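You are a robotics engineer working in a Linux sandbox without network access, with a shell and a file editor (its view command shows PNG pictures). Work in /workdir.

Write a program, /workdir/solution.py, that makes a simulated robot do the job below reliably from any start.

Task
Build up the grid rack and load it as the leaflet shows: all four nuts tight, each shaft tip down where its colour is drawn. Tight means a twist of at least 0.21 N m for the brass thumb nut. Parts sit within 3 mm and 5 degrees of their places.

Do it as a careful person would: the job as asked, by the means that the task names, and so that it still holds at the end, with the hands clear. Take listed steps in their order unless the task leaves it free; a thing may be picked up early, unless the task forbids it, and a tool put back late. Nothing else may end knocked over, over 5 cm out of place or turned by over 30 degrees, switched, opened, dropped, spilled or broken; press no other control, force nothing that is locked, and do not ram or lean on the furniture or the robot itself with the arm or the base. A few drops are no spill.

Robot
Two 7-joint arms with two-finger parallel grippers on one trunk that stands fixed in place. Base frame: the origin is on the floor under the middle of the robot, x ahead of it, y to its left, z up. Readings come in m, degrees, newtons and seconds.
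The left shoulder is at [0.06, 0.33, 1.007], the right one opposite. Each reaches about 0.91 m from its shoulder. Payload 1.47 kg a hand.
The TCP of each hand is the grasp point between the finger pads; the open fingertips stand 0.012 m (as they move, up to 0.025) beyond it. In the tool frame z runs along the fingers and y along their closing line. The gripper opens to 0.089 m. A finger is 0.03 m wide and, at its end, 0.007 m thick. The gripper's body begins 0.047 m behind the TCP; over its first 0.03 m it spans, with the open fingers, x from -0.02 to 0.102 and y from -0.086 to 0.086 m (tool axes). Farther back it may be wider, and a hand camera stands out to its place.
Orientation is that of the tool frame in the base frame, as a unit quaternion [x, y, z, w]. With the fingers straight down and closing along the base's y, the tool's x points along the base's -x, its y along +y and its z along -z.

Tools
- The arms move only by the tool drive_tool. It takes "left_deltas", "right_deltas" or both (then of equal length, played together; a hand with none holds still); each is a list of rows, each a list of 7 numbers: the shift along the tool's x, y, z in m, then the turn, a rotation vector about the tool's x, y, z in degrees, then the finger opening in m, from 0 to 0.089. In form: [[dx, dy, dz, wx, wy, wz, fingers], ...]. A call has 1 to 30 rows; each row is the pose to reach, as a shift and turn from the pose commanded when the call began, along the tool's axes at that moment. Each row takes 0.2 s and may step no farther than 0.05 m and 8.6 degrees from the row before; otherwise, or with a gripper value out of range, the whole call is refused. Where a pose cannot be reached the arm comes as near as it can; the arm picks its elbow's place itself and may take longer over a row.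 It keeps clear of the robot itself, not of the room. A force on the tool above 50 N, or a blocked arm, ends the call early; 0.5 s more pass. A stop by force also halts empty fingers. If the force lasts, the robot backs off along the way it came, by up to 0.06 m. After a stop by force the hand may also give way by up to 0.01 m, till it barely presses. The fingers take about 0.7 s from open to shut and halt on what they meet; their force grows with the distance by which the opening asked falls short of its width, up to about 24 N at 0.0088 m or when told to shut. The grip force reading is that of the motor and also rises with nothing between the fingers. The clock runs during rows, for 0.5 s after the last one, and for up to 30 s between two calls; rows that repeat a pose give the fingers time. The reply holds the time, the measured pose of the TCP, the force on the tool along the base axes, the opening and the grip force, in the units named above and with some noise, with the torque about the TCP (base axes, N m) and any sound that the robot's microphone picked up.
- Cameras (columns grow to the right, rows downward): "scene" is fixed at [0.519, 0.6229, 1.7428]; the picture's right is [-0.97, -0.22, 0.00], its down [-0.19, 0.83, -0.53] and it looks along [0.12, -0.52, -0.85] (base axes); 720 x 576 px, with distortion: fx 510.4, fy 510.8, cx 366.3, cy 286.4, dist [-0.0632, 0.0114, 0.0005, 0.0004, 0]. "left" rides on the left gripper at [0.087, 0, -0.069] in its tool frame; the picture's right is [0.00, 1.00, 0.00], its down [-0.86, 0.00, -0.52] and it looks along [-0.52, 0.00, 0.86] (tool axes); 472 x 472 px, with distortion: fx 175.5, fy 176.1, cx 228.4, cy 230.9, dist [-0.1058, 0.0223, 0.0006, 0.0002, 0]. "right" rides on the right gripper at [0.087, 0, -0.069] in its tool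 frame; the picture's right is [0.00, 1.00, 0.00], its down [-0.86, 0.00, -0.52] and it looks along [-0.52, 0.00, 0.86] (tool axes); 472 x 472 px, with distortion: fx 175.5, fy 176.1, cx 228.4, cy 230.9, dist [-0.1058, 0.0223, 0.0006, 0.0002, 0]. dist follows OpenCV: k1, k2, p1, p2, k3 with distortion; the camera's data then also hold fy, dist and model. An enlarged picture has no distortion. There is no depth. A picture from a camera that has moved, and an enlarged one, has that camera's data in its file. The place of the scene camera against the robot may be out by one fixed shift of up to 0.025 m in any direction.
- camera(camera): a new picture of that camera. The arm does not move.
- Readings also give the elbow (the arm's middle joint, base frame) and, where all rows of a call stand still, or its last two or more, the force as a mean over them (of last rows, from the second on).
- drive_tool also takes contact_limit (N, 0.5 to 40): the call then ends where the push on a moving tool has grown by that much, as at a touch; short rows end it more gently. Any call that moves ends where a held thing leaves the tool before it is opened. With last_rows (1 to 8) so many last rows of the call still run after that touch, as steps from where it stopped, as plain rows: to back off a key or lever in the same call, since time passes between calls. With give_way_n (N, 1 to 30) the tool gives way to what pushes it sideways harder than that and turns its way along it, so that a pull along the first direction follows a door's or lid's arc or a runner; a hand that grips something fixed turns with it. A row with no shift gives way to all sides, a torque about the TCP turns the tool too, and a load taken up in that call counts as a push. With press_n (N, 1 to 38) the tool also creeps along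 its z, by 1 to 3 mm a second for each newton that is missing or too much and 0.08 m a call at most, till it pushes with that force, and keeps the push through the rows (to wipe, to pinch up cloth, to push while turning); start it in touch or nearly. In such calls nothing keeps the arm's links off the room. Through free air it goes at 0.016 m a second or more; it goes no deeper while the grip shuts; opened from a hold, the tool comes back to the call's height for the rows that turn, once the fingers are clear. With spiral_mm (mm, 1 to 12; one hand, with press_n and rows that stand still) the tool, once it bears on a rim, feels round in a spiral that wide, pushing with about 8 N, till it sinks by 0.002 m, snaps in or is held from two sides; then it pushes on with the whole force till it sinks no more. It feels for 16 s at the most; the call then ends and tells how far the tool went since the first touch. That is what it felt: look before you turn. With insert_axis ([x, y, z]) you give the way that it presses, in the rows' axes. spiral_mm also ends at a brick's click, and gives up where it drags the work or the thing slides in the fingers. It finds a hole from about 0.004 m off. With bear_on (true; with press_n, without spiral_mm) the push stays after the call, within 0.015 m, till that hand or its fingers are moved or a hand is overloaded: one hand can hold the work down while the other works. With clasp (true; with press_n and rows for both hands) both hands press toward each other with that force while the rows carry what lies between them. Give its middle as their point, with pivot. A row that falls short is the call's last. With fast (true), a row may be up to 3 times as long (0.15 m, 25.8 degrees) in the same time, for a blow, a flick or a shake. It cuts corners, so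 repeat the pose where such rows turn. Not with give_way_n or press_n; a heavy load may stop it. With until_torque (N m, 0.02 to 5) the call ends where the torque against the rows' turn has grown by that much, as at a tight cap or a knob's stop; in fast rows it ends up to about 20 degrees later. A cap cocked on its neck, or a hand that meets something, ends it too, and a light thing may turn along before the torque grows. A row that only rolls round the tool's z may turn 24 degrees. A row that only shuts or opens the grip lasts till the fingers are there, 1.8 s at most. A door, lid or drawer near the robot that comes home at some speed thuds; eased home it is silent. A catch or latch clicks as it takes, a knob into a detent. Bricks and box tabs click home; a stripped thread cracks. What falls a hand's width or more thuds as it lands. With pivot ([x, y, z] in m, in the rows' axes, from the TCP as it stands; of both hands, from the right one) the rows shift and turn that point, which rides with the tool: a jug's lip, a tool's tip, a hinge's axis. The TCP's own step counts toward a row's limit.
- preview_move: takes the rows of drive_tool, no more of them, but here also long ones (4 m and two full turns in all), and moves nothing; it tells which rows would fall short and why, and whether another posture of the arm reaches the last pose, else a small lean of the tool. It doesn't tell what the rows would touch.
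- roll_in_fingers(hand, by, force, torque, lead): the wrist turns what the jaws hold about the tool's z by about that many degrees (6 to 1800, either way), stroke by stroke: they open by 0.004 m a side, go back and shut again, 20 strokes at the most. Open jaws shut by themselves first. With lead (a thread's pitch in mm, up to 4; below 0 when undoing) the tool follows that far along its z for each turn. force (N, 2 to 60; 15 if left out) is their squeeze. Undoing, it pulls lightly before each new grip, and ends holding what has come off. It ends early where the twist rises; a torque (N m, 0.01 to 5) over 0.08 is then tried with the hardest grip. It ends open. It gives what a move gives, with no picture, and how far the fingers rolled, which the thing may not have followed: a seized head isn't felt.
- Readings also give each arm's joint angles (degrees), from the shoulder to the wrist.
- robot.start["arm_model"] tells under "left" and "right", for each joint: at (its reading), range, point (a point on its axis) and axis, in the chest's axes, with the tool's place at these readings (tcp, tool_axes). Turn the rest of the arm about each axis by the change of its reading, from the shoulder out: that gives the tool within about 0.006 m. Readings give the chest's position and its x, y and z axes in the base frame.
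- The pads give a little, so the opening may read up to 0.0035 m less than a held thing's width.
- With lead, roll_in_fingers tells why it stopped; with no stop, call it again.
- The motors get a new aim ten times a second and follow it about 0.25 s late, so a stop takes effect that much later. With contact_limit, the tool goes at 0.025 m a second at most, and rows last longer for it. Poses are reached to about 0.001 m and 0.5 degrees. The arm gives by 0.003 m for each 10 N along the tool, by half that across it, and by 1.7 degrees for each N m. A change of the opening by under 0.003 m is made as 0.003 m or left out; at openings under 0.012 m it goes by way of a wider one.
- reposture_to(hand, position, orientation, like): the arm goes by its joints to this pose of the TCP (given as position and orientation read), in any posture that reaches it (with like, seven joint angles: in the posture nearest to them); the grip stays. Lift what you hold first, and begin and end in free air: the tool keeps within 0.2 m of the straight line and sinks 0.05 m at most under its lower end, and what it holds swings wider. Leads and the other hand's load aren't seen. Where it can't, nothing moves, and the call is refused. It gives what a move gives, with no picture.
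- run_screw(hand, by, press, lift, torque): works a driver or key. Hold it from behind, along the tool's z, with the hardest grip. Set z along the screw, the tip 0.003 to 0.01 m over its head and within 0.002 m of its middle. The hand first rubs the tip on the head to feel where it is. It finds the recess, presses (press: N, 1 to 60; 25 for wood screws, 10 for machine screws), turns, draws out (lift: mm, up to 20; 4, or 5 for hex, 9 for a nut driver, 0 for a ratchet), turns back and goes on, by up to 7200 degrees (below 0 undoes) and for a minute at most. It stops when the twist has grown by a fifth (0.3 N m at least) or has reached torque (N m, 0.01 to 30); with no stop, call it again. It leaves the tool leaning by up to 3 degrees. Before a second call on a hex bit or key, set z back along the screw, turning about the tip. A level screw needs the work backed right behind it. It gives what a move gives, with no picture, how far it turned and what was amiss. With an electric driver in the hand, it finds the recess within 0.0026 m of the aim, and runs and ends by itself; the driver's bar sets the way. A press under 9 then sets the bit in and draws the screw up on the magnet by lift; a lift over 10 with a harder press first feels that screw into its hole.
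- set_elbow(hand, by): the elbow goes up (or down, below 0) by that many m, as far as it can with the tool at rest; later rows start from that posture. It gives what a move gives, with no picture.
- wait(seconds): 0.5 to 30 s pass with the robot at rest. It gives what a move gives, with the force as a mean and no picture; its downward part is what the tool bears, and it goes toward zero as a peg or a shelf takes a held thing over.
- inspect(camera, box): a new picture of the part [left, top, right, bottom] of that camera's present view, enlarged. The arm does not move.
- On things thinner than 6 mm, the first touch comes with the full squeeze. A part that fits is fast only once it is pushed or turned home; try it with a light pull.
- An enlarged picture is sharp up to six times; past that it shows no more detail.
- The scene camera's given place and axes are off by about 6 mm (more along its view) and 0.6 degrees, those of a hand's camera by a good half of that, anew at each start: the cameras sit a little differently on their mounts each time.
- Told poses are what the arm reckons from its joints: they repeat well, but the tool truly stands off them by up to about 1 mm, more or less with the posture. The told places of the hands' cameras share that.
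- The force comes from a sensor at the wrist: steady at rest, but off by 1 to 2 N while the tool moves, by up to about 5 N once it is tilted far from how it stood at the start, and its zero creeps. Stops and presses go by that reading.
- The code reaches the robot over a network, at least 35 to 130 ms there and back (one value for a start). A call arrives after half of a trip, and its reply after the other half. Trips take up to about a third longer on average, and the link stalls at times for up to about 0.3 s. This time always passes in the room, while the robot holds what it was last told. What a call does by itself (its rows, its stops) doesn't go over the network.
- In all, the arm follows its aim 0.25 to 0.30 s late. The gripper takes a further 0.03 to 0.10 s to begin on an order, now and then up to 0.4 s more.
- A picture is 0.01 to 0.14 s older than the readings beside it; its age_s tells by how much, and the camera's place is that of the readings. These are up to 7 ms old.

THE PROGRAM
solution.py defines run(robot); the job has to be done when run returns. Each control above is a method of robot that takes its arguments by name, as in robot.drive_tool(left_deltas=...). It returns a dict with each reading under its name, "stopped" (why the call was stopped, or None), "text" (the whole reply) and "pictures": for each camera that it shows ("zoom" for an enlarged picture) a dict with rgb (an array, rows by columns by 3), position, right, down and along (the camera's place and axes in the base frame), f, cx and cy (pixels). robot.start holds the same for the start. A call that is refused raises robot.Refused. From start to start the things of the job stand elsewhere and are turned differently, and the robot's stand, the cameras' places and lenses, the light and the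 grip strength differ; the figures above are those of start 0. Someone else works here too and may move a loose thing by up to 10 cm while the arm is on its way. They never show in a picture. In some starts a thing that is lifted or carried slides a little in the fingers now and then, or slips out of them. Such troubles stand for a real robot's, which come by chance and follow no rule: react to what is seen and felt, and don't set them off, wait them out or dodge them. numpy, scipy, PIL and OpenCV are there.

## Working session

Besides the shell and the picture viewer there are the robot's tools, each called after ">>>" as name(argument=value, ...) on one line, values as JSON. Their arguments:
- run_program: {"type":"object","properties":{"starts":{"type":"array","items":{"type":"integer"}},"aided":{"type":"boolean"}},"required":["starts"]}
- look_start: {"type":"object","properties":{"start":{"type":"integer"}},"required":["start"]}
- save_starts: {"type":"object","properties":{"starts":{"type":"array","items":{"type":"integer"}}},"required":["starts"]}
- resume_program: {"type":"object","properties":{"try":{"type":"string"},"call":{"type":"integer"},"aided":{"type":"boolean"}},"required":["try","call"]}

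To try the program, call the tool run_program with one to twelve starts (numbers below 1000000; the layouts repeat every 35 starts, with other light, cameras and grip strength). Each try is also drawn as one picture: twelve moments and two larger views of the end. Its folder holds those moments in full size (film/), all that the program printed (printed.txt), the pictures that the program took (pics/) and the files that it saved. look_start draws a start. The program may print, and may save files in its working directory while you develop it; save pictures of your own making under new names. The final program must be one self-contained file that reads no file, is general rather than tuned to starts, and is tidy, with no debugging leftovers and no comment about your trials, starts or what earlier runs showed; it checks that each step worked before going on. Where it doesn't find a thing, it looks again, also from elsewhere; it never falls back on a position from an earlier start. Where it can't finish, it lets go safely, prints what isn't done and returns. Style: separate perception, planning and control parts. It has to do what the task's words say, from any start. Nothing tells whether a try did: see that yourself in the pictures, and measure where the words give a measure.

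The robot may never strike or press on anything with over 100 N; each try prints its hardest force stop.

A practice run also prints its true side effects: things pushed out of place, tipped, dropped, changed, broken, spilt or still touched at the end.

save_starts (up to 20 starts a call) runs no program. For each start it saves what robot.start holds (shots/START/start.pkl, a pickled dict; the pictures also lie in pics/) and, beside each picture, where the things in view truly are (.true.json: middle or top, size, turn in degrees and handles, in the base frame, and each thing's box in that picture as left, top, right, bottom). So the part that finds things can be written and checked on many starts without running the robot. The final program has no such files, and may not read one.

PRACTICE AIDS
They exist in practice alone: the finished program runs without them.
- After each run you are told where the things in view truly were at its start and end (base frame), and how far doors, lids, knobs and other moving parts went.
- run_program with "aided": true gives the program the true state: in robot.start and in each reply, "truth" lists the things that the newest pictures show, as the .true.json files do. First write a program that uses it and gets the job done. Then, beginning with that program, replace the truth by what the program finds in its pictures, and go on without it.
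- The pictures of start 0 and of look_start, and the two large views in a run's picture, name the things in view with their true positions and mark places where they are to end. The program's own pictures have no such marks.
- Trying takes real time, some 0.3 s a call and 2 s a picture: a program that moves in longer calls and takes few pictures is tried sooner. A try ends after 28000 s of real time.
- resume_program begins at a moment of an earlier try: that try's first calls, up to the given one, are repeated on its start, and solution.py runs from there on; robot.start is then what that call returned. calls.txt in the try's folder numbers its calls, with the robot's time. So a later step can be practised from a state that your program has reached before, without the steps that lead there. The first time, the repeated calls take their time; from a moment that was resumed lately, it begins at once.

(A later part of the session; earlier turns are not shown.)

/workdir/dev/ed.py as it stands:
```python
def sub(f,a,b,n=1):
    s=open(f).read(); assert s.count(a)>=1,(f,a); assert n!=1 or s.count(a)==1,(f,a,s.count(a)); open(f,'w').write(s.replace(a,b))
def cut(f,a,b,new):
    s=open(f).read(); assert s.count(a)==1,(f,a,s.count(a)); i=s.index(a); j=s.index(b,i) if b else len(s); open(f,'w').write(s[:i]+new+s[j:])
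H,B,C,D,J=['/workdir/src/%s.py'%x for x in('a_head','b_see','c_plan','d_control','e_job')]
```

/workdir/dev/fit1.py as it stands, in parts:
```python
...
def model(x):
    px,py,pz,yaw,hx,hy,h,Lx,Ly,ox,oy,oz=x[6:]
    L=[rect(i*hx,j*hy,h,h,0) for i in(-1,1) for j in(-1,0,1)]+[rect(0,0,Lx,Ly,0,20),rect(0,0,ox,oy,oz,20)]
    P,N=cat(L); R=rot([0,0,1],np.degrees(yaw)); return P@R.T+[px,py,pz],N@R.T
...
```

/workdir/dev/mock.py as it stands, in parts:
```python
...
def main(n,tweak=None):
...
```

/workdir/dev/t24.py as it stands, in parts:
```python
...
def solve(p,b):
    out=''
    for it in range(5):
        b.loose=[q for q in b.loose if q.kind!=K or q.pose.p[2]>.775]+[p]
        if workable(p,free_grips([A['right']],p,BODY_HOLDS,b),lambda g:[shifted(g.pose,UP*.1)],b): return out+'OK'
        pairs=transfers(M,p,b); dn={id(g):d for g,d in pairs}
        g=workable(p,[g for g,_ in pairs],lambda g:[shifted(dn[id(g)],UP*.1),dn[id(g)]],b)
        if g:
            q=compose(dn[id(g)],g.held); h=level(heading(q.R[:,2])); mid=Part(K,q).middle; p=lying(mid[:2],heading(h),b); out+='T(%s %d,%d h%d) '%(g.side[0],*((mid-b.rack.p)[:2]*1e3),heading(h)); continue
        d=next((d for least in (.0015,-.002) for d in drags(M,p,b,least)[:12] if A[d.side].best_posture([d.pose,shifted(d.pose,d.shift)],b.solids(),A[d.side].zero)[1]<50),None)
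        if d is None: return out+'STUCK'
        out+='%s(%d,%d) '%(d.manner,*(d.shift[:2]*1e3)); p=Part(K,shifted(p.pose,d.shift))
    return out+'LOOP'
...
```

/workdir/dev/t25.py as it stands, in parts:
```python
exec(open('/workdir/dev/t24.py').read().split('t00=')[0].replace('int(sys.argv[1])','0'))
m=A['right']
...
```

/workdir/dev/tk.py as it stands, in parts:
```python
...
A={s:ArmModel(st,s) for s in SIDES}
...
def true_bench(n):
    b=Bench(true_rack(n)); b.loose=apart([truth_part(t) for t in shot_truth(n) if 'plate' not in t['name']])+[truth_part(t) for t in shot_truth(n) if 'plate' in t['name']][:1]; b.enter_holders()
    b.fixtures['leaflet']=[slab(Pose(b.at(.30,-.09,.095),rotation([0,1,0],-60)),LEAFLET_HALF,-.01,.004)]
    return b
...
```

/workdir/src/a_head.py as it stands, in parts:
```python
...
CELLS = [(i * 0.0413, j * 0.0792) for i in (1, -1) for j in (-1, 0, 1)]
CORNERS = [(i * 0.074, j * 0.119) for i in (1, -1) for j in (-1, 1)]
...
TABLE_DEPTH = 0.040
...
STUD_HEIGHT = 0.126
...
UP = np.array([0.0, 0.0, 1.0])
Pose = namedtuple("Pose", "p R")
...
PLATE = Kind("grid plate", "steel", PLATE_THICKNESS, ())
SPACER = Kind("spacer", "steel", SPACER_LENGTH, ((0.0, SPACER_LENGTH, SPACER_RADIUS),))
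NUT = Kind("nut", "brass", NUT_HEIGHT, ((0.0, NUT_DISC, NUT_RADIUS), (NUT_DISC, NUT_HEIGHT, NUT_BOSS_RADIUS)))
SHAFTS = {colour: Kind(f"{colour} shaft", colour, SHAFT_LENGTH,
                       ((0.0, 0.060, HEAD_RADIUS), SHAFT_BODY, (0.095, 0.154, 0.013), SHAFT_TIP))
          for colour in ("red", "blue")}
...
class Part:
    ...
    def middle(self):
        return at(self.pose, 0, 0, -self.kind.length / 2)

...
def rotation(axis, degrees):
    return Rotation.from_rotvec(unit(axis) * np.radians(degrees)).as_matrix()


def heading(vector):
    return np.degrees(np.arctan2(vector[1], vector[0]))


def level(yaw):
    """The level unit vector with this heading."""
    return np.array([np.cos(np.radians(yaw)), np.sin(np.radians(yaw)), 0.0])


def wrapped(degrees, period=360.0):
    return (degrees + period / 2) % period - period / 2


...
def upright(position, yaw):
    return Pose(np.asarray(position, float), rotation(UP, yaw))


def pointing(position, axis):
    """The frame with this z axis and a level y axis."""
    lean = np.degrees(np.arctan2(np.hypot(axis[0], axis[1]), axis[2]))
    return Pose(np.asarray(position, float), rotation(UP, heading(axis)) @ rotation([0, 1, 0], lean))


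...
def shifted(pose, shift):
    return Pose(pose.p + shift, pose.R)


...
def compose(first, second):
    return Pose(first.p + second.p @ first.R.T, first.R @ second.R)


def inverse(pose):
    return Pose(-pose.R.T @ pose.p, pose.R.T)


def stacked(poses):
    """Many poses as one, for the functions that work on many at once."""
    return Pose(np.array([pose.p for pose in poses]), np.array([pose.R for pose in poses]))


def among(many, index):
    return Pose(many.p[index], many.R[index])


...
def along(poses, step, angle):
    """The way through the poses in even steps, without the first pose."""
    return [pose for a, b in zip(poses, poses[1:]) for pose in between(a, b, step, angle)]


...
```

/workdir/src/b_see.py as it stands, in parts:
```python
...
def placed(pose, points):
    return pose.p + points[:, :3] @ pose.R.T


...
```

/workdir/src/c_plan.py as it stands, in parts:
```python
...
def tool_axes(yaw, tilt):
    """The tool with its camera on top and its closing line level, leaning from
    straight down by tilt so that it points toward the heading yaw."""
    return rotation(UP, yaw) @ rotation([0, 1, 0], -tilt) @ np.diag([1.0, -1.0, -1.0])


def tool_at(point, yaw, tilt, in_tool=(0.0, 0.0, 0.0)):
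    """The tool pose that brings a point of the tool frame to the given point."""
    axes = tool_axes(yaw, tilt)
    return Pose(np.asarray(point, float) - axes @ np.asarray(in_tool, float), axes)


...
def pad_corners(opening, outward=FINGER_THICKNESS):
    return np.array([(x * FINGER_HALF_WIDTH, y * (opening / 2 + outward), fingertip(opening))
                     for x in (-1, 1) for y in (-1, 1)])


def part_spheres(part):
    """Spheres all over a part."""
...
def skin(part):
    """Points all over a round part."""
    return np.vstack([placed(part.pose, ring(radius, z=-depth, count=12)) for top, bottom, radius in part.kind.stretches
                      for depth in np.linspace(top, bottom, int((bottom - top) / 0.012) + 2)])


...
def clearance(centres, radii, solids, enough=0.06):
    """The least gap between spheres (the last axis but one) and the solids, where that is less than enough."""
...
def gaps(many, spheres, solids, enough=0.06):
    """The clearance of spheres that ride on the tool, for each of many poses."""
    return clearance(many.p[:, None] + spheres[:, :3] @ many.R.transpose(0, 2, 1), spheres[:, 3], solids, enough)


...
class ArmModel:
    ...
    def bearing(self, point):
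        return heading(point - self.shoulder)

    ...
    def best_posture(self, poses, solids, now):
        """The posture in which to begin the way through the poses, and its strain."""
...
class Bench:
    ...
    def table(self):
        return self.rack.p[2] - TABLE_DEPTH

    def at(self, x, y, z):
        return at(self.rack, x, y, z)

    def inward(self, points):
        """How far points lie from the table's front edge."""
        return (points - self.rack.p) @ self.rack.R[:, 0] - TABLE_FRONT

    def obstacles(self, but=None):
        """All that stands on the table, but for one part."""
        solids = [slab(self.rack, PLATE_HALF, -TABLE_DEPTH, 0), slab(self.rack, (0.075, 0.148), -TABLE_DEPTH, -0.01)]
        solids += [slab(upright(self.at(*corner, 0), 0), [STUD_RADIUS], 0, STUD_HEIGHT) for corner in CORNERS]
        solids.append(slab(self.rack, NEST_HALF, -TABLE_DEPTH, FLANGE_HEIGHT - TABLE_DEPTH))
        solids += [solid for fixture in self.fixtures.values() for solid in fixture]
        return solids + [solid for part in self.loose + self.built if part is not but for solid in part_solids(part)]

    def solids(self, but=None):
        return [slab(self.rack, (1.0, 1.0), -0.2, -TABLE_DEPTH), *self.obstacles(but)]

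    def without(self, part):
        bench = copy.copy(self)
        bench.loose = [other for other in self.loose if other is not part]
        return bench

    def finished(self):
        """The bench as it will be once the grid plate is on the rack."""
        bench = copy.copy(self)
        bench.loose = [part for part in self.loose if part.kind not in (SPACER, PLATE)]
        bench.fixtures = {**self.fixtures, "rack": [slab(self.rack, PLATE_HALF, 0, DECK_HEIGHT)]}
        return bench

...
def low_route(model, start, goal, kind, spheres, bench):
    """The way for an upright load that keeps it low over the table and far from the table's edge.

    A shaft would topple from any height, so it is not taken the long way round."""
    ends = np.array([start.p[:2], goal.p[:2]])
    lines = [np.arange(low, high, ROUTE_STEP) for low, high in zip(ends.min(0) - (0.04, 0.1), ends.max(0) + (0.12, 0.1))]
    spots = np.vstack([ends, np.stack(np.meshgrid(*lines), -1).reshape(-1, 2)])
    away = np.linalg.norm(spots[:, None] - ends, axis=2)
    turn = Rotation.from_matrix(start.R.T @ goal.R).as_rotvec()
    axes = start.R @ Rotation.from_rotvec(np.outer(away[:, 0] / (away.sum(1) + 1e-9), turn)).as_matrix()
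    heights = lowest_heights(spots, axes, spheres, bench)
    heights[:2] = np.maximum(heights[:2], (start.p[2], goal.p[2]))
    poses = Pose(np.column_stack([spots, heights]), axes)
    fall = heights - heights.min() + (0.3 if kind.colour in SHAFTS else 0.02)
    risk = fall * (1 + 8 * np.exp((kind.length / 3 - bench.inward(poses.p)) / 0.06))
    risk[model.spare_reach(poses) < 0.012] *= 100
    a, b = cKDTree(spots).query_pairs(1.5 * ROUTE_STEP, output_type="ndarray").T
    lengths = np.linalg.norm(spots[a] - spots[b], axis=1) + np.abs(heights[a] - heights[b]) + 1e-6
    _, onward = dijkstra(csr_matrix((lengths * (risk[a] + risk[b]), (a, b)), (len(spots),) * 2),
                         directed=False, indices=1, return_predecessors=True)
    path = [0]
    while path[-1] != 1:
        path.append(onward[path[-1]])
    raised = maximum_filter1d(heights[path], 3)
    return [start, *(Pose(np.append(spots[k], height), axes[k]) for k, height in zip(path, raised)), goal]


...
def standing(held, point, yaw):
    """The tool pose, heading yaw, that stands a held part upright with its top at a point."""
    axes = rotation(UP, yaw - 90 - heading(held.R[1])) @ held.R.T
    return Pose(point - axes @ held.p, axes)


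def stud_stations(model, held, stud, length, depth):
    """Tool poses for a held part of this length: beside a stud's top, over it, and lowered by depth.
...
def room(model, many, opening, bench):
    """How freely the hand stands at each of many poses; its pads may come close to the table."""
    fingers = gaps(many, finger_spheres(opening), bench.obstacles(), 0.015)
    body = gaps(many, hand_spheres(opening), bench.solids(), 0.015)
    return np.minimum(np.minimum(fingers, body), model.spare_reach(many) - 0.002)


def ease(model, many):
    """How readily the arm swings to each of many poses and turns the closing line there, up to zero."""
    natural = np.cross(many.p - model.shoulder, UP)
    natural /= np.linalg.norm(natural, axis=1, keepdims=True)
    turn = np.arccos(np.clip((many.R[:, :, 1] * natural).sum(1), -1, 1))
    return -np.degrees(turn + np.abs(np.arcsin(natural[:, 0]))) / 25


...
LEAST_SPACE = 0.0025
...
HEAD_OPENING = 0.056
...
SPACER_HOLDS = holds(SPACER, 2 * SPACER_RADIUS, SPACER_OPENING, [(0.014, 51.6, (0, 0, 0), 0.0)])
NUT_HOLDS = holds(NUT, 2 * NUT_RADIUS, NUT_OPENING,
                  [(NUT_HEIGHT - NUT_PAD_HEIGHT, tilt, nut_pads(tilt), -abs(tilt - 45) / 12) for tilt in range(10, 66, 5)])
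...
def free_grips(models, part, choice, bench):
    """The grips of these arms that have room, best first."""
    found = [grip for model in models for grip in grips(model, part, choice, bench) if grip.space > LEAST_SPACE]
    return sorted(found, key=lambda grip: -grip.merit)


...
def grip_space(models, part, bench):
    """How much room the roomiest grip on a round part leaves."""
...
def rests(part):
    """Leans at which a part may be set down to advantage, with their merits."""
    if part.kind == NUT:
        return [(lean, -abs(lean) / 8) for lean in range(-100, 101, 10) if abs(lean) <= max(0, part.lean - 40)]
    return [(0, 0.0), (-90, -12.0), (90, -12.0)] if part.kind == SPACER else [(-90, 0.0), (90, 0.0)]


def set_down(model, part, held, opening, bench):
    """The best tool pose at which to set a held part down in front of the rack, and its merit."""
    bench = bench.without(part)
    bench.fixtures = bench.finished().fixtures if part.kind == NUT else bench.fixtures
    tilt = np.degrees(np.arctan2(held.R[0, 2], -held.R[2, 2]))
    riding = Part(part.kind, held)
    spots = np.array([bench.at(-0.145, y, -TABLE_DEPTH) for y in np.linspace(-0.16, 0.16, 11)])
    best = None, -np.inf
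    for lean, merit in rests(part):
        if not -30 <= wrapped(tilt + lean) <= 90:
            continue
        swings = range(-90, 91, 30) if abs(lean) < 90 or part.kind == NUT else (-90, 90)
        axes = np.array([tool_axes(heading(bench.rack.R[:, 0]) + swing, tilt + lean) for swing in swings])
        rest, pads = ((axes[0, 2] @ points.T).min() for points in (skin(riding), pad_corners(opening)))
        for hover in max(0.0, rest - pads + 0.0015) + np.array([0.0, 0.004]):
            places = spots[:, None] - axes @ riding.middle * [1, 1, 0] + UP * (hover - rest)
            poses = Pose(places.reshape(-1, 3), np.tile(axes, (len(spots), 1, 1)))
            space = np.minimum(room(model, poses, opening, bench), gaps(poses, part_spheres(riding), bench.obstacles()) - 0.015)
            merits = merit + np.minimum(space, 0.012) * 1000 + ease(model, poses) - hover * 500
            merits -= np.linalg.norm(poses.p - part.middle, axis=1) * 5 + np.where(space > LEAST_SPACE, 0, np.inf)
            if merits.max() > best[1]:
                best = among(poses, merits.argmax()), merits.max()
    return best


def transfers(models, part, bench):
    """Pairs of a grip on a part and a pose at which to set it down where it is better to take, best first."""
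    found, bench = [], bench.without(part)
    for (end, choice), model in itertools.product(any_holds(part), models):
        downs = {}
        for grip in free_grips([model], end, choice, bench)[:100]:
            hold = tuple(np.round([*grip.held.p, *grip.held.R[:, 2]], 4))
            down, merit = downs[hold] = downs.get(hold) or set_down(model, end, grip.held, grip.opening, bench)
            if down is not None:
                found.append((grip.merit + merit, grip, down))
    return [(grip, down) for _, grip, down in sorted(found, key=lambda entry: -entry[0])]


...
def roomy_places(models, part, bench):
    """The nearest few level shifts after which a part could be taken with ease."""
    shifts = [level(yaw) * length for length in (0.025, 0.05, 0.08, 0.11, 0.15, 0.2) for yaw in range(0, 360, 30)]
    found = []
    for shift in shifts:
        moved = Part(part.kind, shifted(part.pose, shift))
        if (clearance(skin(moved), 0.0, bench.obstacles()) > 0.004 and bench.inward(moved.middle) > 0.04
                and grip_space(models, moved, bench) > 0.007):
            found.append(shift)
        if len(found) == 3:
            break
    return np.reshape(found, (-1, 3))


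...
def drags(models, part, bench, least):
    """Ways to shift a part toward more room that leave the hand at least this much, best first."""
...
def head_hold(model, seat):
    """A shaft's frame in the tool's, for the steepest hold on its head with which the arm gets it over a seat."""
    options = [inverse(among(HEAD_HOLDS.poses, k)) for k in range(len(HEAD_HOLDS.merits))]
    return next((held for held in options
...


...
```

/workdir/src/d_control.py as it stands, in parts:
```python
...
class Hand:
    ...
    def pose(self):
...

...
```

```bash
cd /workdir; python3 - <<'E'
exec(open('/workdir/dev/ed.py').read())
sub(C,"bench.at(-0.145, y, -TABLE_DEPTH)","bench.at(-0.133 - part.kind.stretches[0][2], y, -TABLE_DEPTH)")
sub(C,'''    """The nearest few level shifts after which a part could be taken with ease."""
    shifts = [level(yaw) * length for length in (0.025, 0.05, 0.08, 0.11, 0.15, 0.2) for yaw in range(0, 360, 30)]
''','''    """The nearest few level shifts after which a part could be taken with ease. One that has room has to come nearer."""
    shifts = [level(yaw) * length for length in (0.025, 0.05, 0.08, 0.11, 0.15, 0.2) for yaw in range(0, 360, 30)]
    if bench.inward(part.middle) > 0.2 and grip_space(models, part, bench) > 0.005:
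        shifts = [shift for shift in shifts if shift @ bench.rack.R[:, 0] < -0.04]
''')
sub('/workdir/dev/t24.py',"out+='T(%s %d,%d h%d) '%(g.side[0],*((mid-b.rack.p)[:2]*1e3),heading(h))","out+='T%s(%d h%d) '%(g.side[0],((mid-b.rack.p)[1]*1e3),heading(h))")
E
export OMP_NUM_THREADS=1; python3 dev/t24.py 1 240 > /tmp/a1.txt 2>&1 & python3 dev/t24.py 2 240 > /tmp/a2.txt 2>&1; wait; cat /tmp/a1.txt /tmp/a2.txt | grep -c 'OK';  cat /tmp/a1.txt /tmp/a2.txt | grep -v 'OK' | sed 's/tow/t/g' | cut -c1-110 | head -40
```

```text
373
9 [123, -210] h-153 STUCK 4s
2 [145, -73] h-69 STUCK 13s
9 [133, -310] h-7 STUCK 6s
9 [92, -227] h54 STUCK 5s
9 [132, -240] h-93 STUCK 8s
2 [154, 218] h-89 push(-25,14) STUCK 5s
9 [129, -381] h-128 STUCK 9s
9 [157, -399] h-102 push(0,-40) push(0,-40) STUCK 27s
5 [52, -341] h87 push(0,20) push(0,20) push(0,20) push(0,-40) push(0,20) LOOP 14s
0 [150, -145] h83 push(-20,0) push(20,0) push(-20,0) push(20,0) push(-20,0) LOOP 27s
```

```bash
cd /workdir; cat > dev/t26.py <<'E'
# Monte Carlo: spacers / nuts lying about
exec(open('/workdir/dev/tk.py').read())
import sys
K=SPACER if sys.argv[1]=='s' else NUT; rng=np.random.default_rng(int(sys.argv[2]))
def workable(part,gs,onward,b):
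    for g in gs[:40]:
        if A[g.side].best_posture([g.approach,g.pose,g.approach,*onward(g)],b.solids(part),A[g.side].zero)[1]<45: return g
def rest(xy,lean,h,b,floor=None):
    ax=level(h)*np.sin(np.radians(lean))+UP*np.cos(np.radians(lean)); p=Part(K,pointing(np.append(xy,1.)+ax*K.length/2,ax))
    return Part(K,shifted(p.pose,UP*((floor or b.table)-skin(p)[:,2].min())))
def solve(p,b,corner):
    out=''; others=list(b.loose)
    for it in range(6):
        b.loose=others+[p]; ch=SPACER_HOLDS if K==SPACER else NUT_HOLDS if p.lean<15 else None
        if ch and workable(p,free_grips(M,p,ch,b),lambda g:stud_stations(A[g.side],g.held,b.at(*corner,STUD_HEIGHT),K.length,.13 if K==SPACER else .012),b): return out+'OK'
        pairs=transfers(M,p,b); dn={id(g):d for g,d in pairs}
        g=workable(p,[g for g,_ in pairs],lambda g:[shifted(dn[id(g)],UP*.1),dn[id(g)]],b)
        if g:
            q=Part(K,compose(dn[id(g)],g.held)); l=q.lean
            if K==NUT: l=0 if l<25 else 45 if l<65 else 90
            p=rest(q.middle[:2],round(l),heading(q.pose.R[:,2]),b); out+='T%s(%d l%d) '%(g.side[0],((p.middle-b.rack.p)[1]*1e3),q.lean); continue
        d=next((d for least in (.0015,-.002) for d in drags(M,p,b,least)[:12] if A[d.side].best_posture([d.pose,shifted(d.pose,d.shift)],b.solids(),A[d.side].zero)[1]<50),None)
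        if d is None: return out+'STUCK'
        out+='%s(%d,%d) '%(d.manner[0],*(d.shift[:2]*1e3)); p=Part(K,shifted(p.pose,d.shift))
    return out+'LOOP'
t00=time.time()
while __name__=='__main__' and time.time()-t00<float(sys.argv[3]):
    n=int(rng.choice([0,5,15,2,9,8,3,7])); b=true_bench(n); k=rng.integers(0,4); floor=None
    if K==SPACER:
        sp=sorted([p for p in b.loose if p.kind==SPACER],key=lambda p:p.pose.p[1]); b.loose=[p for p in b.loose if p not in sp[:k+1]]; b.built=[Part(SPACER,upright(b.at(*c,.106),0)) for c in CORNERS[:k]]
        xy=np.array([rng.uniform(-.2,.16),rng.uniform(-.25,.55)]); lean=90
        if abs(xy[0])<.08 and abs(xy[1])<.125: floor=b.rack.p[2]
        if abs(xy[0]-.01)<.08 and abs(xy[1]-.33)<.125: floor=b.table+.025
    else:
        nu=[p for p in b.loose if p.kind==NUT]; b.loose=[p for p in b.loose if p.kind.colour in SHAFTS]+[p for p in nu[k+1:] if p.pose.p[0]<b.rack.p[0]]
        b.built=[Part(SPACER,upright(b.at(*c,.106),0)) for c in CORNERS]+[Part(NUT,upright(b.at(*c,.124),0)) for c in CORNERS[:k]]+[Part(PLATE,upright(b.at(0,0,.109),0))]
        xy=np.array([rng.uniform(-.2,.16),rng.uniform(-.25,.3)]); lean=rng.choice([0,45,90,180,180])
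        if abs(xy[0])<.085 and abs(xy[1])<.13: floor=b.rack.p[2]+rng.choice([.109,.109,.109,0])
    h=rng.uniform(-180,180); p=rest(b.rack.p[:2]+xy,lean,h,b,floor)
    if xy[0]>.09 and rng.random()<.7: continue
    if clearance(skin(p)+UP*.001,0.,b.obstacles())<0: continue
    t0=time.time(); print(n,k,((p.middle-b.rack.p)*1e3).round().astype(int).tolist(),'l%d h%d'%(lean,h),solve(p,b,CORNERS[k]),'%.0fs'%(time.time()-t0),flush=True)
E
export OMP_NUM_THREADS=1; python3 dev/t26.py s 1 300 > /tmp/a1.txt 2>&1 & python3 dev/t26.py n 2 300 > /tmp/a2.txt 2>&1; wait; for f in /tmp/a1.txt /tmp/a2.txt; do grep -c OK $f; grep -v OK $f | cut -c1-100 | head -32; done
```

```text
34
7 3 [119, 278, -29] l90 h-91 STUCK 24s
7 0 [147, 71, -29] l90 h-73 STUCK 16s
7 3 [143, 387, -29] l90 h61 p(10,38) p(-10,38) p(10,38) p(-14,25) p(-34,19) Tl(-64 l0) LOOP 47s
9 1 [-1, 491, -29] l90 h-179 p(15,25) p(-34,19) p(30,0) p(-34,19) p(30,0) p(-34,19) LOOP 24s
26
3 2 [110, -9, -26] l90 h40 STUCK 15s
7 1 [49, -64, 14] l90 h-102 STUCK 19s
0 1 [82, -243, -33] l180 h-73 Tr(0 l100) p(0,30) p(0,30) p(0,30) p(0,30) Tl(128 l29) LOOP 22s
3 2 [-198, -169, -33] l180 h-21 Tr(-96 l100) p(0,30) p(0,30) p(0,30) p(0,30) p(0,30) LOOP 28s
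8 3 [86, -221, -33] l180 h171 Tr(-128 l100) p(0,30) p(0,30) p(0,30) p(0,30) p(0,30) LOOP 29s
5 1 [-195, 184, -33] l180 h82 Tl(128 l100) p(15,25) p(-15,-25) p(15,25) p(-15,-25) p(15,25) LOOP 26s
7 0 [-136, -81, -33] l180 h-15 Tl(64 l100) p(0,30) p(-14,25) p(-15,-25) Tl(96 l40) p(-14,25) LOOP 14
```

```bash
cd /workdir; python3 - <<'E'
exec(open('/workdir/dev/ed.py').read())
cut(C,'def set_down(','\n\ndef transfers(','''def set_down(model, part, held, opening, bench):
    """The best tool pose at which to set a held part down in front of the rack, and its merit.

    A nut that is left on its rim needs room for the next grip, which comes from straight above."""
    bench = bench.without(part)
    bench.fixtures = bench.finished().fixtures if part.kind == NUT else bench.fixtures
    tilt = np.degrees(np.arctan2(held.R[0, 2], -held.R[2, 2]))
    riding = Part(part.kind, held)
    spots = np.array([bench.at(-0.133 - part.kind.stretches[0][2], y, -TABLE_DEPTH) for y in np.linspace(-0.2, 0.2, 17)])
    best = None, -np.inf
    for lean, merit in rests(part):
        if not -30 <= wrapped(tilt + lean) <= 90:
            continue
        yaws = heading(bench.rack.R[:, 0]) + np.array(range(-90, 91, 30) if abs(lean) < 90 or part.kind == NUT else (-90, 90))
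        axes = np.array([tool_axes(yaw, tilt + lean) for yaw in yaws])
        rest, pads = ((axes[0, 2] @ points.T).min() for points in (skin(riding), pad_corners(opening)))
        after = np.inf
        if part.kind == NUT and abs(lean) > 35:
            after = room(model, stacked([tool_at(spot + UP * 0.05, yaw, 0) for spot in spots for yaw in yaws]), opening, bench)
        for hover in max(0.0, rest - pads + 0.0015) + np.array([0.0, 0.004]):
            places = spots[:, None] - axes @ riding.middle * [1, 1, 0] + UP * (hover - rest)
            poses = Pose(places.reshape(-1, 3), np.tile(axes, (len(spots), 1, 1)))
            space = np.minimum(room(model, poses, opening, bench), gaps(poses, part_spheres(riding), bench.obstacles()) - 0.015)
            space = np.minimum(space, after)
            merits = merit + np.minimum(space, 0.012) * 1000 + ease(model, poses) - hover * 500
            merits -= np.linalg.norm(poses.p - part.middle, axis=1) * 5 + np.where(space > LEAST_SPACE, 0, np.inf)
            if merits.max() > best[1]:
                best = among(poses, merits.argmax()), merits.max()
    return best
''')
sub(C,"return [(lean, -abs(lean) / 8) for lean","return [(lean, -abs(lean) / 8 - 6 * (abs(lean) > 35)) for lean")
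sub('/workdir/dev/t26.py',"l=0 if l<25 else 45 if l<65 else 90","l=0 if l<35 else 40 if l<74 else 90")
sub('/workdir/dev/t26.py',"[0,45,90,180,180]","[0,40,90,180,180]")
E
export OMP_NUM_THREADS=1; python3 dev/t26.py n 1 300 > /tmp/a1.txt 2>&1 & python3 dev/t26.py n 2 300 > /tmp/a2.txt 2>&1; wait; cat /tmp/a1.txt /tmp/a2.txt > /tmp/a.txt; grep -c OK /tmp/a.txt; grep -v OK /tmp/a.txt | cut -c1-100 | head -20; grep l180 /tmp/a.txt | grep OK | head -12 | cut -c1-100
```

```text
103
0 3 [-81, 184, -26] l90 h-70 p(15,25) p(30,0) p(30,0) p(-34,19) Tl(-150 l40) Tl(-49 l0) LOOP 13s
9 1 [-17, 31, 7] l180 h-126 p(19,5) STUCK 10s
5 3 [83, -88, 14] l90 h9 p(10,17) STUCK 31s
3 3 [147, -29, -32] l0 h-73 STUCK 11s
0 2 [-7, -2, 8] l0 h163 STUCK 6s
7 0 [42, 215, -33] l180 h157 h(-43,24) h(-50,0) h(20,0) h(20,0) h(-50,0) h(20,0) LOOP 16s
5 1 [-28, 48, 14] l90 h100 p(19,5) STUCK 20s
3 2 [110, -9, -26] l90 h40 STUCK 8s
7 1 [49, -64, 14] l90 h-102 STUCK 10s
7 0 [-136, -81, -33] l180 h-15 h(-14,25) h(10,17) h(10,17) h(-21,-21) h(17,9) h(-20,0) LOOP 26s
7 1 [-4, -79, 7] l180 h79 p(14,14) STUCK 10s
2 1 [81, -221, -33] l180 h63 STUCK 7s
7 0 [42, -98, 14] l90 h37 p(19,5) p(19,5) p(14,14) STUCK 31s
7 1 [-53, 52, 116] l180 h91 Tr(-150 l100) Tr(-100 l30) OK 7s
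0 1 [-152, -28, -33] l180 h-85 Tl(-150 l100) Tl(-24 l29) OK 5s
8 3 [61, 48, 116] l180 h-122 Tr(-150 l100) Tr(-100 l30) OK 4s
3 2 [46, 183, -33] l180 h-111 Tl(124 l99) Tl(125 l30) OK 4s
3 3 [-30, -99, 7] l180 h52 h(-40,-69) Tr(-150 l100) Tl(-49 l30) OK 12s
5 3 [-177, 204, -33] l180 h-120 Tl(-150 l100) Tl(0 l30) OK 6s
8 3 [28, 196, -33] l180 h-56 Tl(-124 l100) Tr(-100 l30) OK 4s
3 2 [15, 255, -33] l180 h68 Tl(124 l100) Tl(125 l30) OK 3s
2 1 [-194, -83, -33] l180 h179 Tl(125 l100) Tl(100 l30) OK 4s
3 3 [-190, -4, -33] l180 h-46 Tl(-150 l100) Tl(-49 l29) OK 4s
9 2 [18, 224, -33] l180 h83 Tl(150 l99) Tl(125 l30) OK 3s
0 2 [-96, 181, -33] l180 h-152 Tl(-150 l100) Tl(-49 l30) OK 4s
```

```bash
cd /workdir; python3 - <<'E'
exec(open('/workdir/dev/ed.py').read())
sub(C,'''    spots = np.array([bench.at(-0.133 - part.kind.stretches[0][2], y, -TABLE_DEPTH) for y in np.linspace(-0.2, 0.2, 17)])
''','''    spots = [(-0.133 - part.kind.stretches[0][2], y) for y in np.linspace(-0.2, 0.2, 17)]
    spots += [(x, 0.22) for x in (-0.1, -0.06, -0.02) if part.kind == NUT]
    spots = np.array([bench.at(*spot, -TABLE_DEPTH) for spot in spots])
''')
sub(C,"set a held part down in front of the rack, and","set a held part down near the rack, and")
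E
cat > dev/t27.py <<'E'
exec(open('/workdir/dev/mock.py').read().split("if __name__")[0])
_l=low_route
def low_route(m,s,g,k,sp,b):
    r=_l(m,s,g,k,sp,b); P=np.array([p.p for p in along(r,.005,5)])-b.rack.p
    if len(P)>12 and k!=SPACER: print('   ',k.name[:4],m.side[0],'len',len(P)*5,'over cells',(np.linalg.norm(P[:,None,:2]-CELLS,axis=2).min(1)<.03).sum()*5,' '.join('%d,%d,%d'%tuple(p*1e3) for p in P[np.linspace(0,len(P)-1,6).astype(int)]))
    return r
for n in (0,1): main(n)
E
OMP_NUM_THREADS=1 python3 dev/t27.py | cut -c1-150
```

```text
start 0 [0.72 0.08 0.78]
    nut r len 280 over cells 0 97,-248,2 76,-225,24 66,-215,76 49,-191,114 49,-161,153 44,-130,174
    nut l len 535 over cells 0 -167,121,2 -105,183,6 -34,216,4 23,216,35 32,188,121 36,125,174
    nut r len 265 over cells 0 -177,-88,2 -151,-122,6 -139,-134,45 -134,-139,99 -129,-143,149 -108,-136,174
    nut l len 225 over cells 0 -144,69,2 -139,91,16 -139,96,60 -139,101,104 -127,104,145 -109,104,174
    red  l len 300 over cells 40 0,-199,211 28,-185,184 34,-174,206 34,-166,265 34,-124,290 41,-79,287
    blue l len 485 over cells 45 0,-199,211 46,-167,165 61,-164,252 79,-129,309 94,-59,289 41,0,287
    blue l len 575 over cells 40 0,-199,211 39,-175,200 61,-153,302 94,-77,293 94,11,288 41,79,287
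    red  l len 335 over cells 45 0,-199,210 22,-181,169 23,-172,222 23,-161,282 -6,-119,288 -41,-79,286
    blue l len 405 over cells 110 0,-199,211 19,-168,260 38,-129,314 32,-68,336 -2,-34,303 -41,0,287
    red  l len 480 over cells 170 0,-199,211 22,-165,273 38,-114,336 38,-24,336 3,35,324 -41,79,287
   done t=929 repostures 26 flipped [] picks lllllrlrlrrrrrr cpu 13
start 1 [ 0.77 -0.02  0.78]
    nut r len 265 over cells 0 114,-205,4 114,-205,52 111,-203,99 87,-181,134 61,-155,153 41,-126,174
    nut l len 590 over cells 0 -188,217,2 -130,164,7 -54,203,2 28,209,11 41,191,111 37,129,174
    nut r len 235 over cells 0 -164,-144,1 -143,-139,23 -139,-139,67 -135,-139,110 -131,-139,154 -110,-130,174
    nut r len 370 over cells 0 -174,-31,2 -154,15,2 -139,67,2 -139,84,56 -139,93,129 -105,97,174
    red  l len 345 over cells 45 -40,-199,211 -10,-184,175 0,-173,206 8,-166,269 21,-122,288 41,-79,287
    blue l len 470 over cells 65 -80,-199,210 -45,-179,153 -34,-168,245 -15,-127,288 0,-59,291 41,0,286
    blue l len 575 over cells 110 -80,-199,211 -42,-177,173 -30,-161,281 -15,-78,290 -15,7,291 41,79,287
    red  l len 350 over cells 50 -80,-199,211 -50,-185,175 -39,-174,197 -31,-166,264 -30,-123,288 -41,-79,287
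    blue l len 470 over cells 40 -80,-199,211 -45,-179,153 -34,-169,246 -9,-128,289 0,-59,300 -41,0,287
    red  l len 585 over cells 45 -80,-199,211 -42,-177,178 -30,-157,284 0,-78,300 0,7,300 -41,79,287
   done t=918 repostures 21 flipped ['fit_spacer_2', 'start_nut_2'] picks rllllrlrrrrrrrr cpu 14
```

```bash
cd /workdir; cat > dev/t28.py <<'E'
exec(open('/workdir/dev/tk.py').read())
K=SHAFTS['red']; m=A['left']
for n in (0,1,5,8,9,15):
    b=true_bench(n); b.loose=[]; base=[Part(SPACER,upright(b.at(*c,.106),0)) for c in CORNERS]+[Part(NUT,upright(b.at(*c,.124),0)) for c in CORNERS]+[Part(PLATE,upright(b.at(0,0,.109),0))]
    for order in ([0,1,2,3,4,5],[2,1,0,5,4,3]):
        out=[]
        for k,i in enumerate(order):
            b.built=base+[Part(K,upright(b.at(*CELLS[j],.158),0)) for j in order[:k]]; seat=b.at(*CELLS[i],.158); held=head_hold(m,seat)
            r=[[room(m,stacked([standing(compose(Pose(np.zeros(3),rotation([0,1,0],sw)),held),seat,m.bearing(seat)+dy)]),HEAD_OPENING,b)[0] for sw in (0,-7,7)] for dy in (0,15)]
            out.append('%d/%d|%d/%d'%(r[0][0]*1e3,min(r[0])*1e3,r[1][0]*1e3,min(r[1])*1e3))
        print(n,order[0],'bear %d'%m.bearing(b.rack.p),out)
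E
OMP_NUM_THREADS=1 python3 dev/t28.py
```

```text
0 0 bear -20 ['10/9|10/9', '10/9|10/9', '3/2|6/6', '5/4|9/8', '10/9|10/9', '10/9|9/9']
0 2 bear -20 ['3/2|6/6', '-1/-4|5/4', '-1/-5|1/0', '10/9|10/9', '-1/-5|3/2', '-1/-5|0/-2']
1 0 bear -26 ['11/7|11/7', '10/9|10/9', '2/0|5/5', '4/4|7/6', '10/9|10/9', '10/9|10/9']
1 2 bear -26 ['2/0|5/5', '-1/-5|1/0', '-6/-11|-4/-5', '10/9|10/9', '-1/-5|0/-2', '-1/-5|0/-4']
5 0 bear -24 ['10/9|10/9', '10/9|10/9', '2/1|6/5', '4/4|8/7', '10/9|10/9', '10/9|10/9']
5 2 bear -24 ['2/1|6/5', '-1/-5|2/1', '-1/-5|0/-2', '10/9|10/9', '-1/-5|1/0', '-1/-5|0/-4']
8 0 bear -27 ['10/9|10/9', '10/9|10/9', '1/0|5/4', '4/3|7/6', '10/9|10/9', '10/9|10/9']
8 2 bear -27 ['1/0|5/4', '-1/-5|0/-1', '-1/-5|0/-4', '10/9|10/9', '-1/-5|0/-3', '-1/-5|-1/-4']
9 0 bear -19 ['10/9|9/9', '10/9|10/9', '4/2|7/7', '5/4|10/9', '10/9|10/9', '10/9|8/8']
9 2 bear -19 ['4/2|7/7', '-1/-4|6/5', '-1/-5|2/0', '10/9|10/9', '-1/-5|4/3', '-1/-5|0/-1']
15 0 bear -16 ['10/9|8/8', '10/9|9/9', '5/3|4/4', '5/5|10/9', '10/9|10/9', '10/9|5/5']
15 2 bear -16 ['5/3|8/8', '0/-3|8/8', '-1/-5|3/2', '10/9|10/9', '0/-4|6/6', '-1/-5|1/0']
```

```bash
cd /workdir; python3 - <<'E'
exec(open('/workdir/dev/ed.py').read())
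cut(C,'def low_route(','    ends = np.array([start.p[:2]','''def hazard(kind, points, bench):
    """How bad it would be if a part fell from each of these points.

    A small part does best low down and far from the table's edge. A shaft topples from any
    height; it does best over the middle of the rack, or over an empty cell that would catch it."""
    fall = points[:, 2] - points[:, 2].min()
    if kind.colour not in SHAFTS:
        return (fall + 0.02) * (1 + 8 * np.exp((kind.length / 3 - bench.inward(points)) / 0.06))
    local = placed(inverse(bench.rack), points)
    caught = np.zeros(len(points), bool)
    for cell in CELLS:
        if all(np.linalg.norm((part.pose.p - bench.at(*cell, 0))[:2]) > 0.02 for part in bench.built):
            caught |= np.linalg.norm(local[:, :2] - cell, axis=1) < 0.02
    return (fall + 0.15) * (1 + (local[:, 0] / 0.06) ** 2) * np.where(caught, 0.25, 1.0)


def low_route(model, start, goal, kind, spheres, bench):
    """The way of least hazard for an upright load, close over whatever stands on the table."""
''')
cut(C,"    fall = heights - heights.min() + (0.3","    risk[model.spare","    risk = hazard(kind, poses.p, bench)\n")
sub(C,'''    heights[:2] = np.maximum(heights[:2], (start.p[2], goal.p[2]))
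''','''    heights[:2] = np.maximum(heights[:2], (start.p[2], goal.p[2]))
    if kind.colour in SHAFTS:
        heights = np.maximum(heights, min(start.p[2], goal.p[2]))
''')
E
sed -i 's/if len(P)>12 and k!=SPACER/if len(P)>12 and k.colour in SHAFTS/; s/len(P)-1,6)/len(P)-1,8)/; s/for n in (0,1)/for n in (0,1,15)/' dev/t27.py; OMP_NUM_THREADS=1 python3 dev/t27.py | cut -c1-150
```

```text
start 0 [0.72 0.08 0.78]
    red  l len 220 over cells 45 0,-199,211 4,-178,215 4,-172,245 4,-166,274 4,-144,288 7,-116,288 25,-98,288 41,-79,287
    blue l len 340 over cells 95 0,-199,211 -10,-175,230 -10,-164,279 -10,-127,288 -25,-89,288 -10,-59,288 19,-29,288 41,0,287
    blue l len 445 over cells 175 0,-199,211 -10,-172,245 -10,-139,288 -22,-92,288 -40,-48,288 -25,0,288 4,45,290 41,79,287
    red  l len 220 over cells 45 0,-199,210 -6,-178,215 -6,-172,245 -6,-166,274 -6,-144,288 -18,-122,288 -27,-98,288 -41,-79,286
    blue l len 360 over cells 45 0,-199,211 -6,-174,233 -6,-164,279 -6,-123,296 -6,-97,331 -6,-55,326 -18,-32,293 -41,0,287
    red  l len 480 over cells 70 0,-199,211 -6,-171,247 -6,-134,288 -6,-97,331 20,-47,334 8,0,336 -14,38,307 -41,79,287
   done t=922 repostures 26 flipped [] picks lllllrlrlrrrrrr cpu 25
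start 1 [ 0.77 -0.02  0.78]
    red  l len 250 over cells 40 -40,-199,211 -20,-179,211 -13,-172,242 -6,-165,274 -5,-142,288 -2,-116,288 18,-95,288 41,-79,287
    blue l len 375 over cells 105 -80,-199,210 -45,-179,210 -34,-168,261 -30,-142,288 -30,-101,288 -21,-65,288 11,-32,288 41,0,286
    blue l len 500 over cells 200 -80,-199,211 -41,-175,229 -30,-153,286 -30,-101,288 -39,-53,288 -30,-3,288 -3,42,290 41,79,287
    red  l len 255 over cells 50 -80,-199,211 -54,-188,211 -41,-175,229 -34,-168,261 -30,-153,286 -30,-127,288 -30,-101,288 -41,-79,287
    blue l len 375 over cells 40 -80,-199,211 -45,-179,211 -34,-168,261 -24,-143,288 0,-108,297 0,-71,300 -12,-32,288 -41,0,287
    red  l len 490 over cells 45 -80,-199,211 -42,-176,224 -30,-157,284 0,-112,295 0,-59,300 0,-7,300 0,45,290 -41,79,287
   done t=912 repostures 21 flipped ['fit_spacer_2', 'start_nut_2'] picks rllllrlrrrrrrrr cpu 16
start 15 [0.72 0.13 0.78]
    red  l len 220 over cells 45 0,-199,211 4,-178,215 4,-172,245 4,-166,274 4,-144,288 7,-116,288 25,-98,288 41,-79,287
    blue l len 340 over cells 95 0,-199,210 -10,-175,230 -10,-164,279 -10,-127,288 -25,-89,288 -10,-59,288 19,-29,288 41,0,286
    blue l len 445 over cells 170 0,-199,211 -10,-172,245 -10,-139,288 -22,-92,288 -40,-48,288 -25,0,288 4,45,290 41,79,287
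    red  l len 220 over cells 45 0,-199,211 -6,-178,215 -6,-172,245 -6,-166,274 -6,-144,288 -18,-122,288 -27,-98,288 -41,-79,286
    blue l len 360 over cells 45 0,-199,211 -6,-174,233 -6,-164,279 -6,-123,296 -6,-97,331 -6,-55,326 -18,-32,293 -41,0,287
    red  l len 480 over cells 70 0,-199,211 -6,-171,247 -6,-134,288 -6,-97,331 20,-47,334 8,0,336 -14,38,307 -41,79,287
   done t=912 repostures 26 flipped [] picks lllllrlllrrrrrr cpu 16
```

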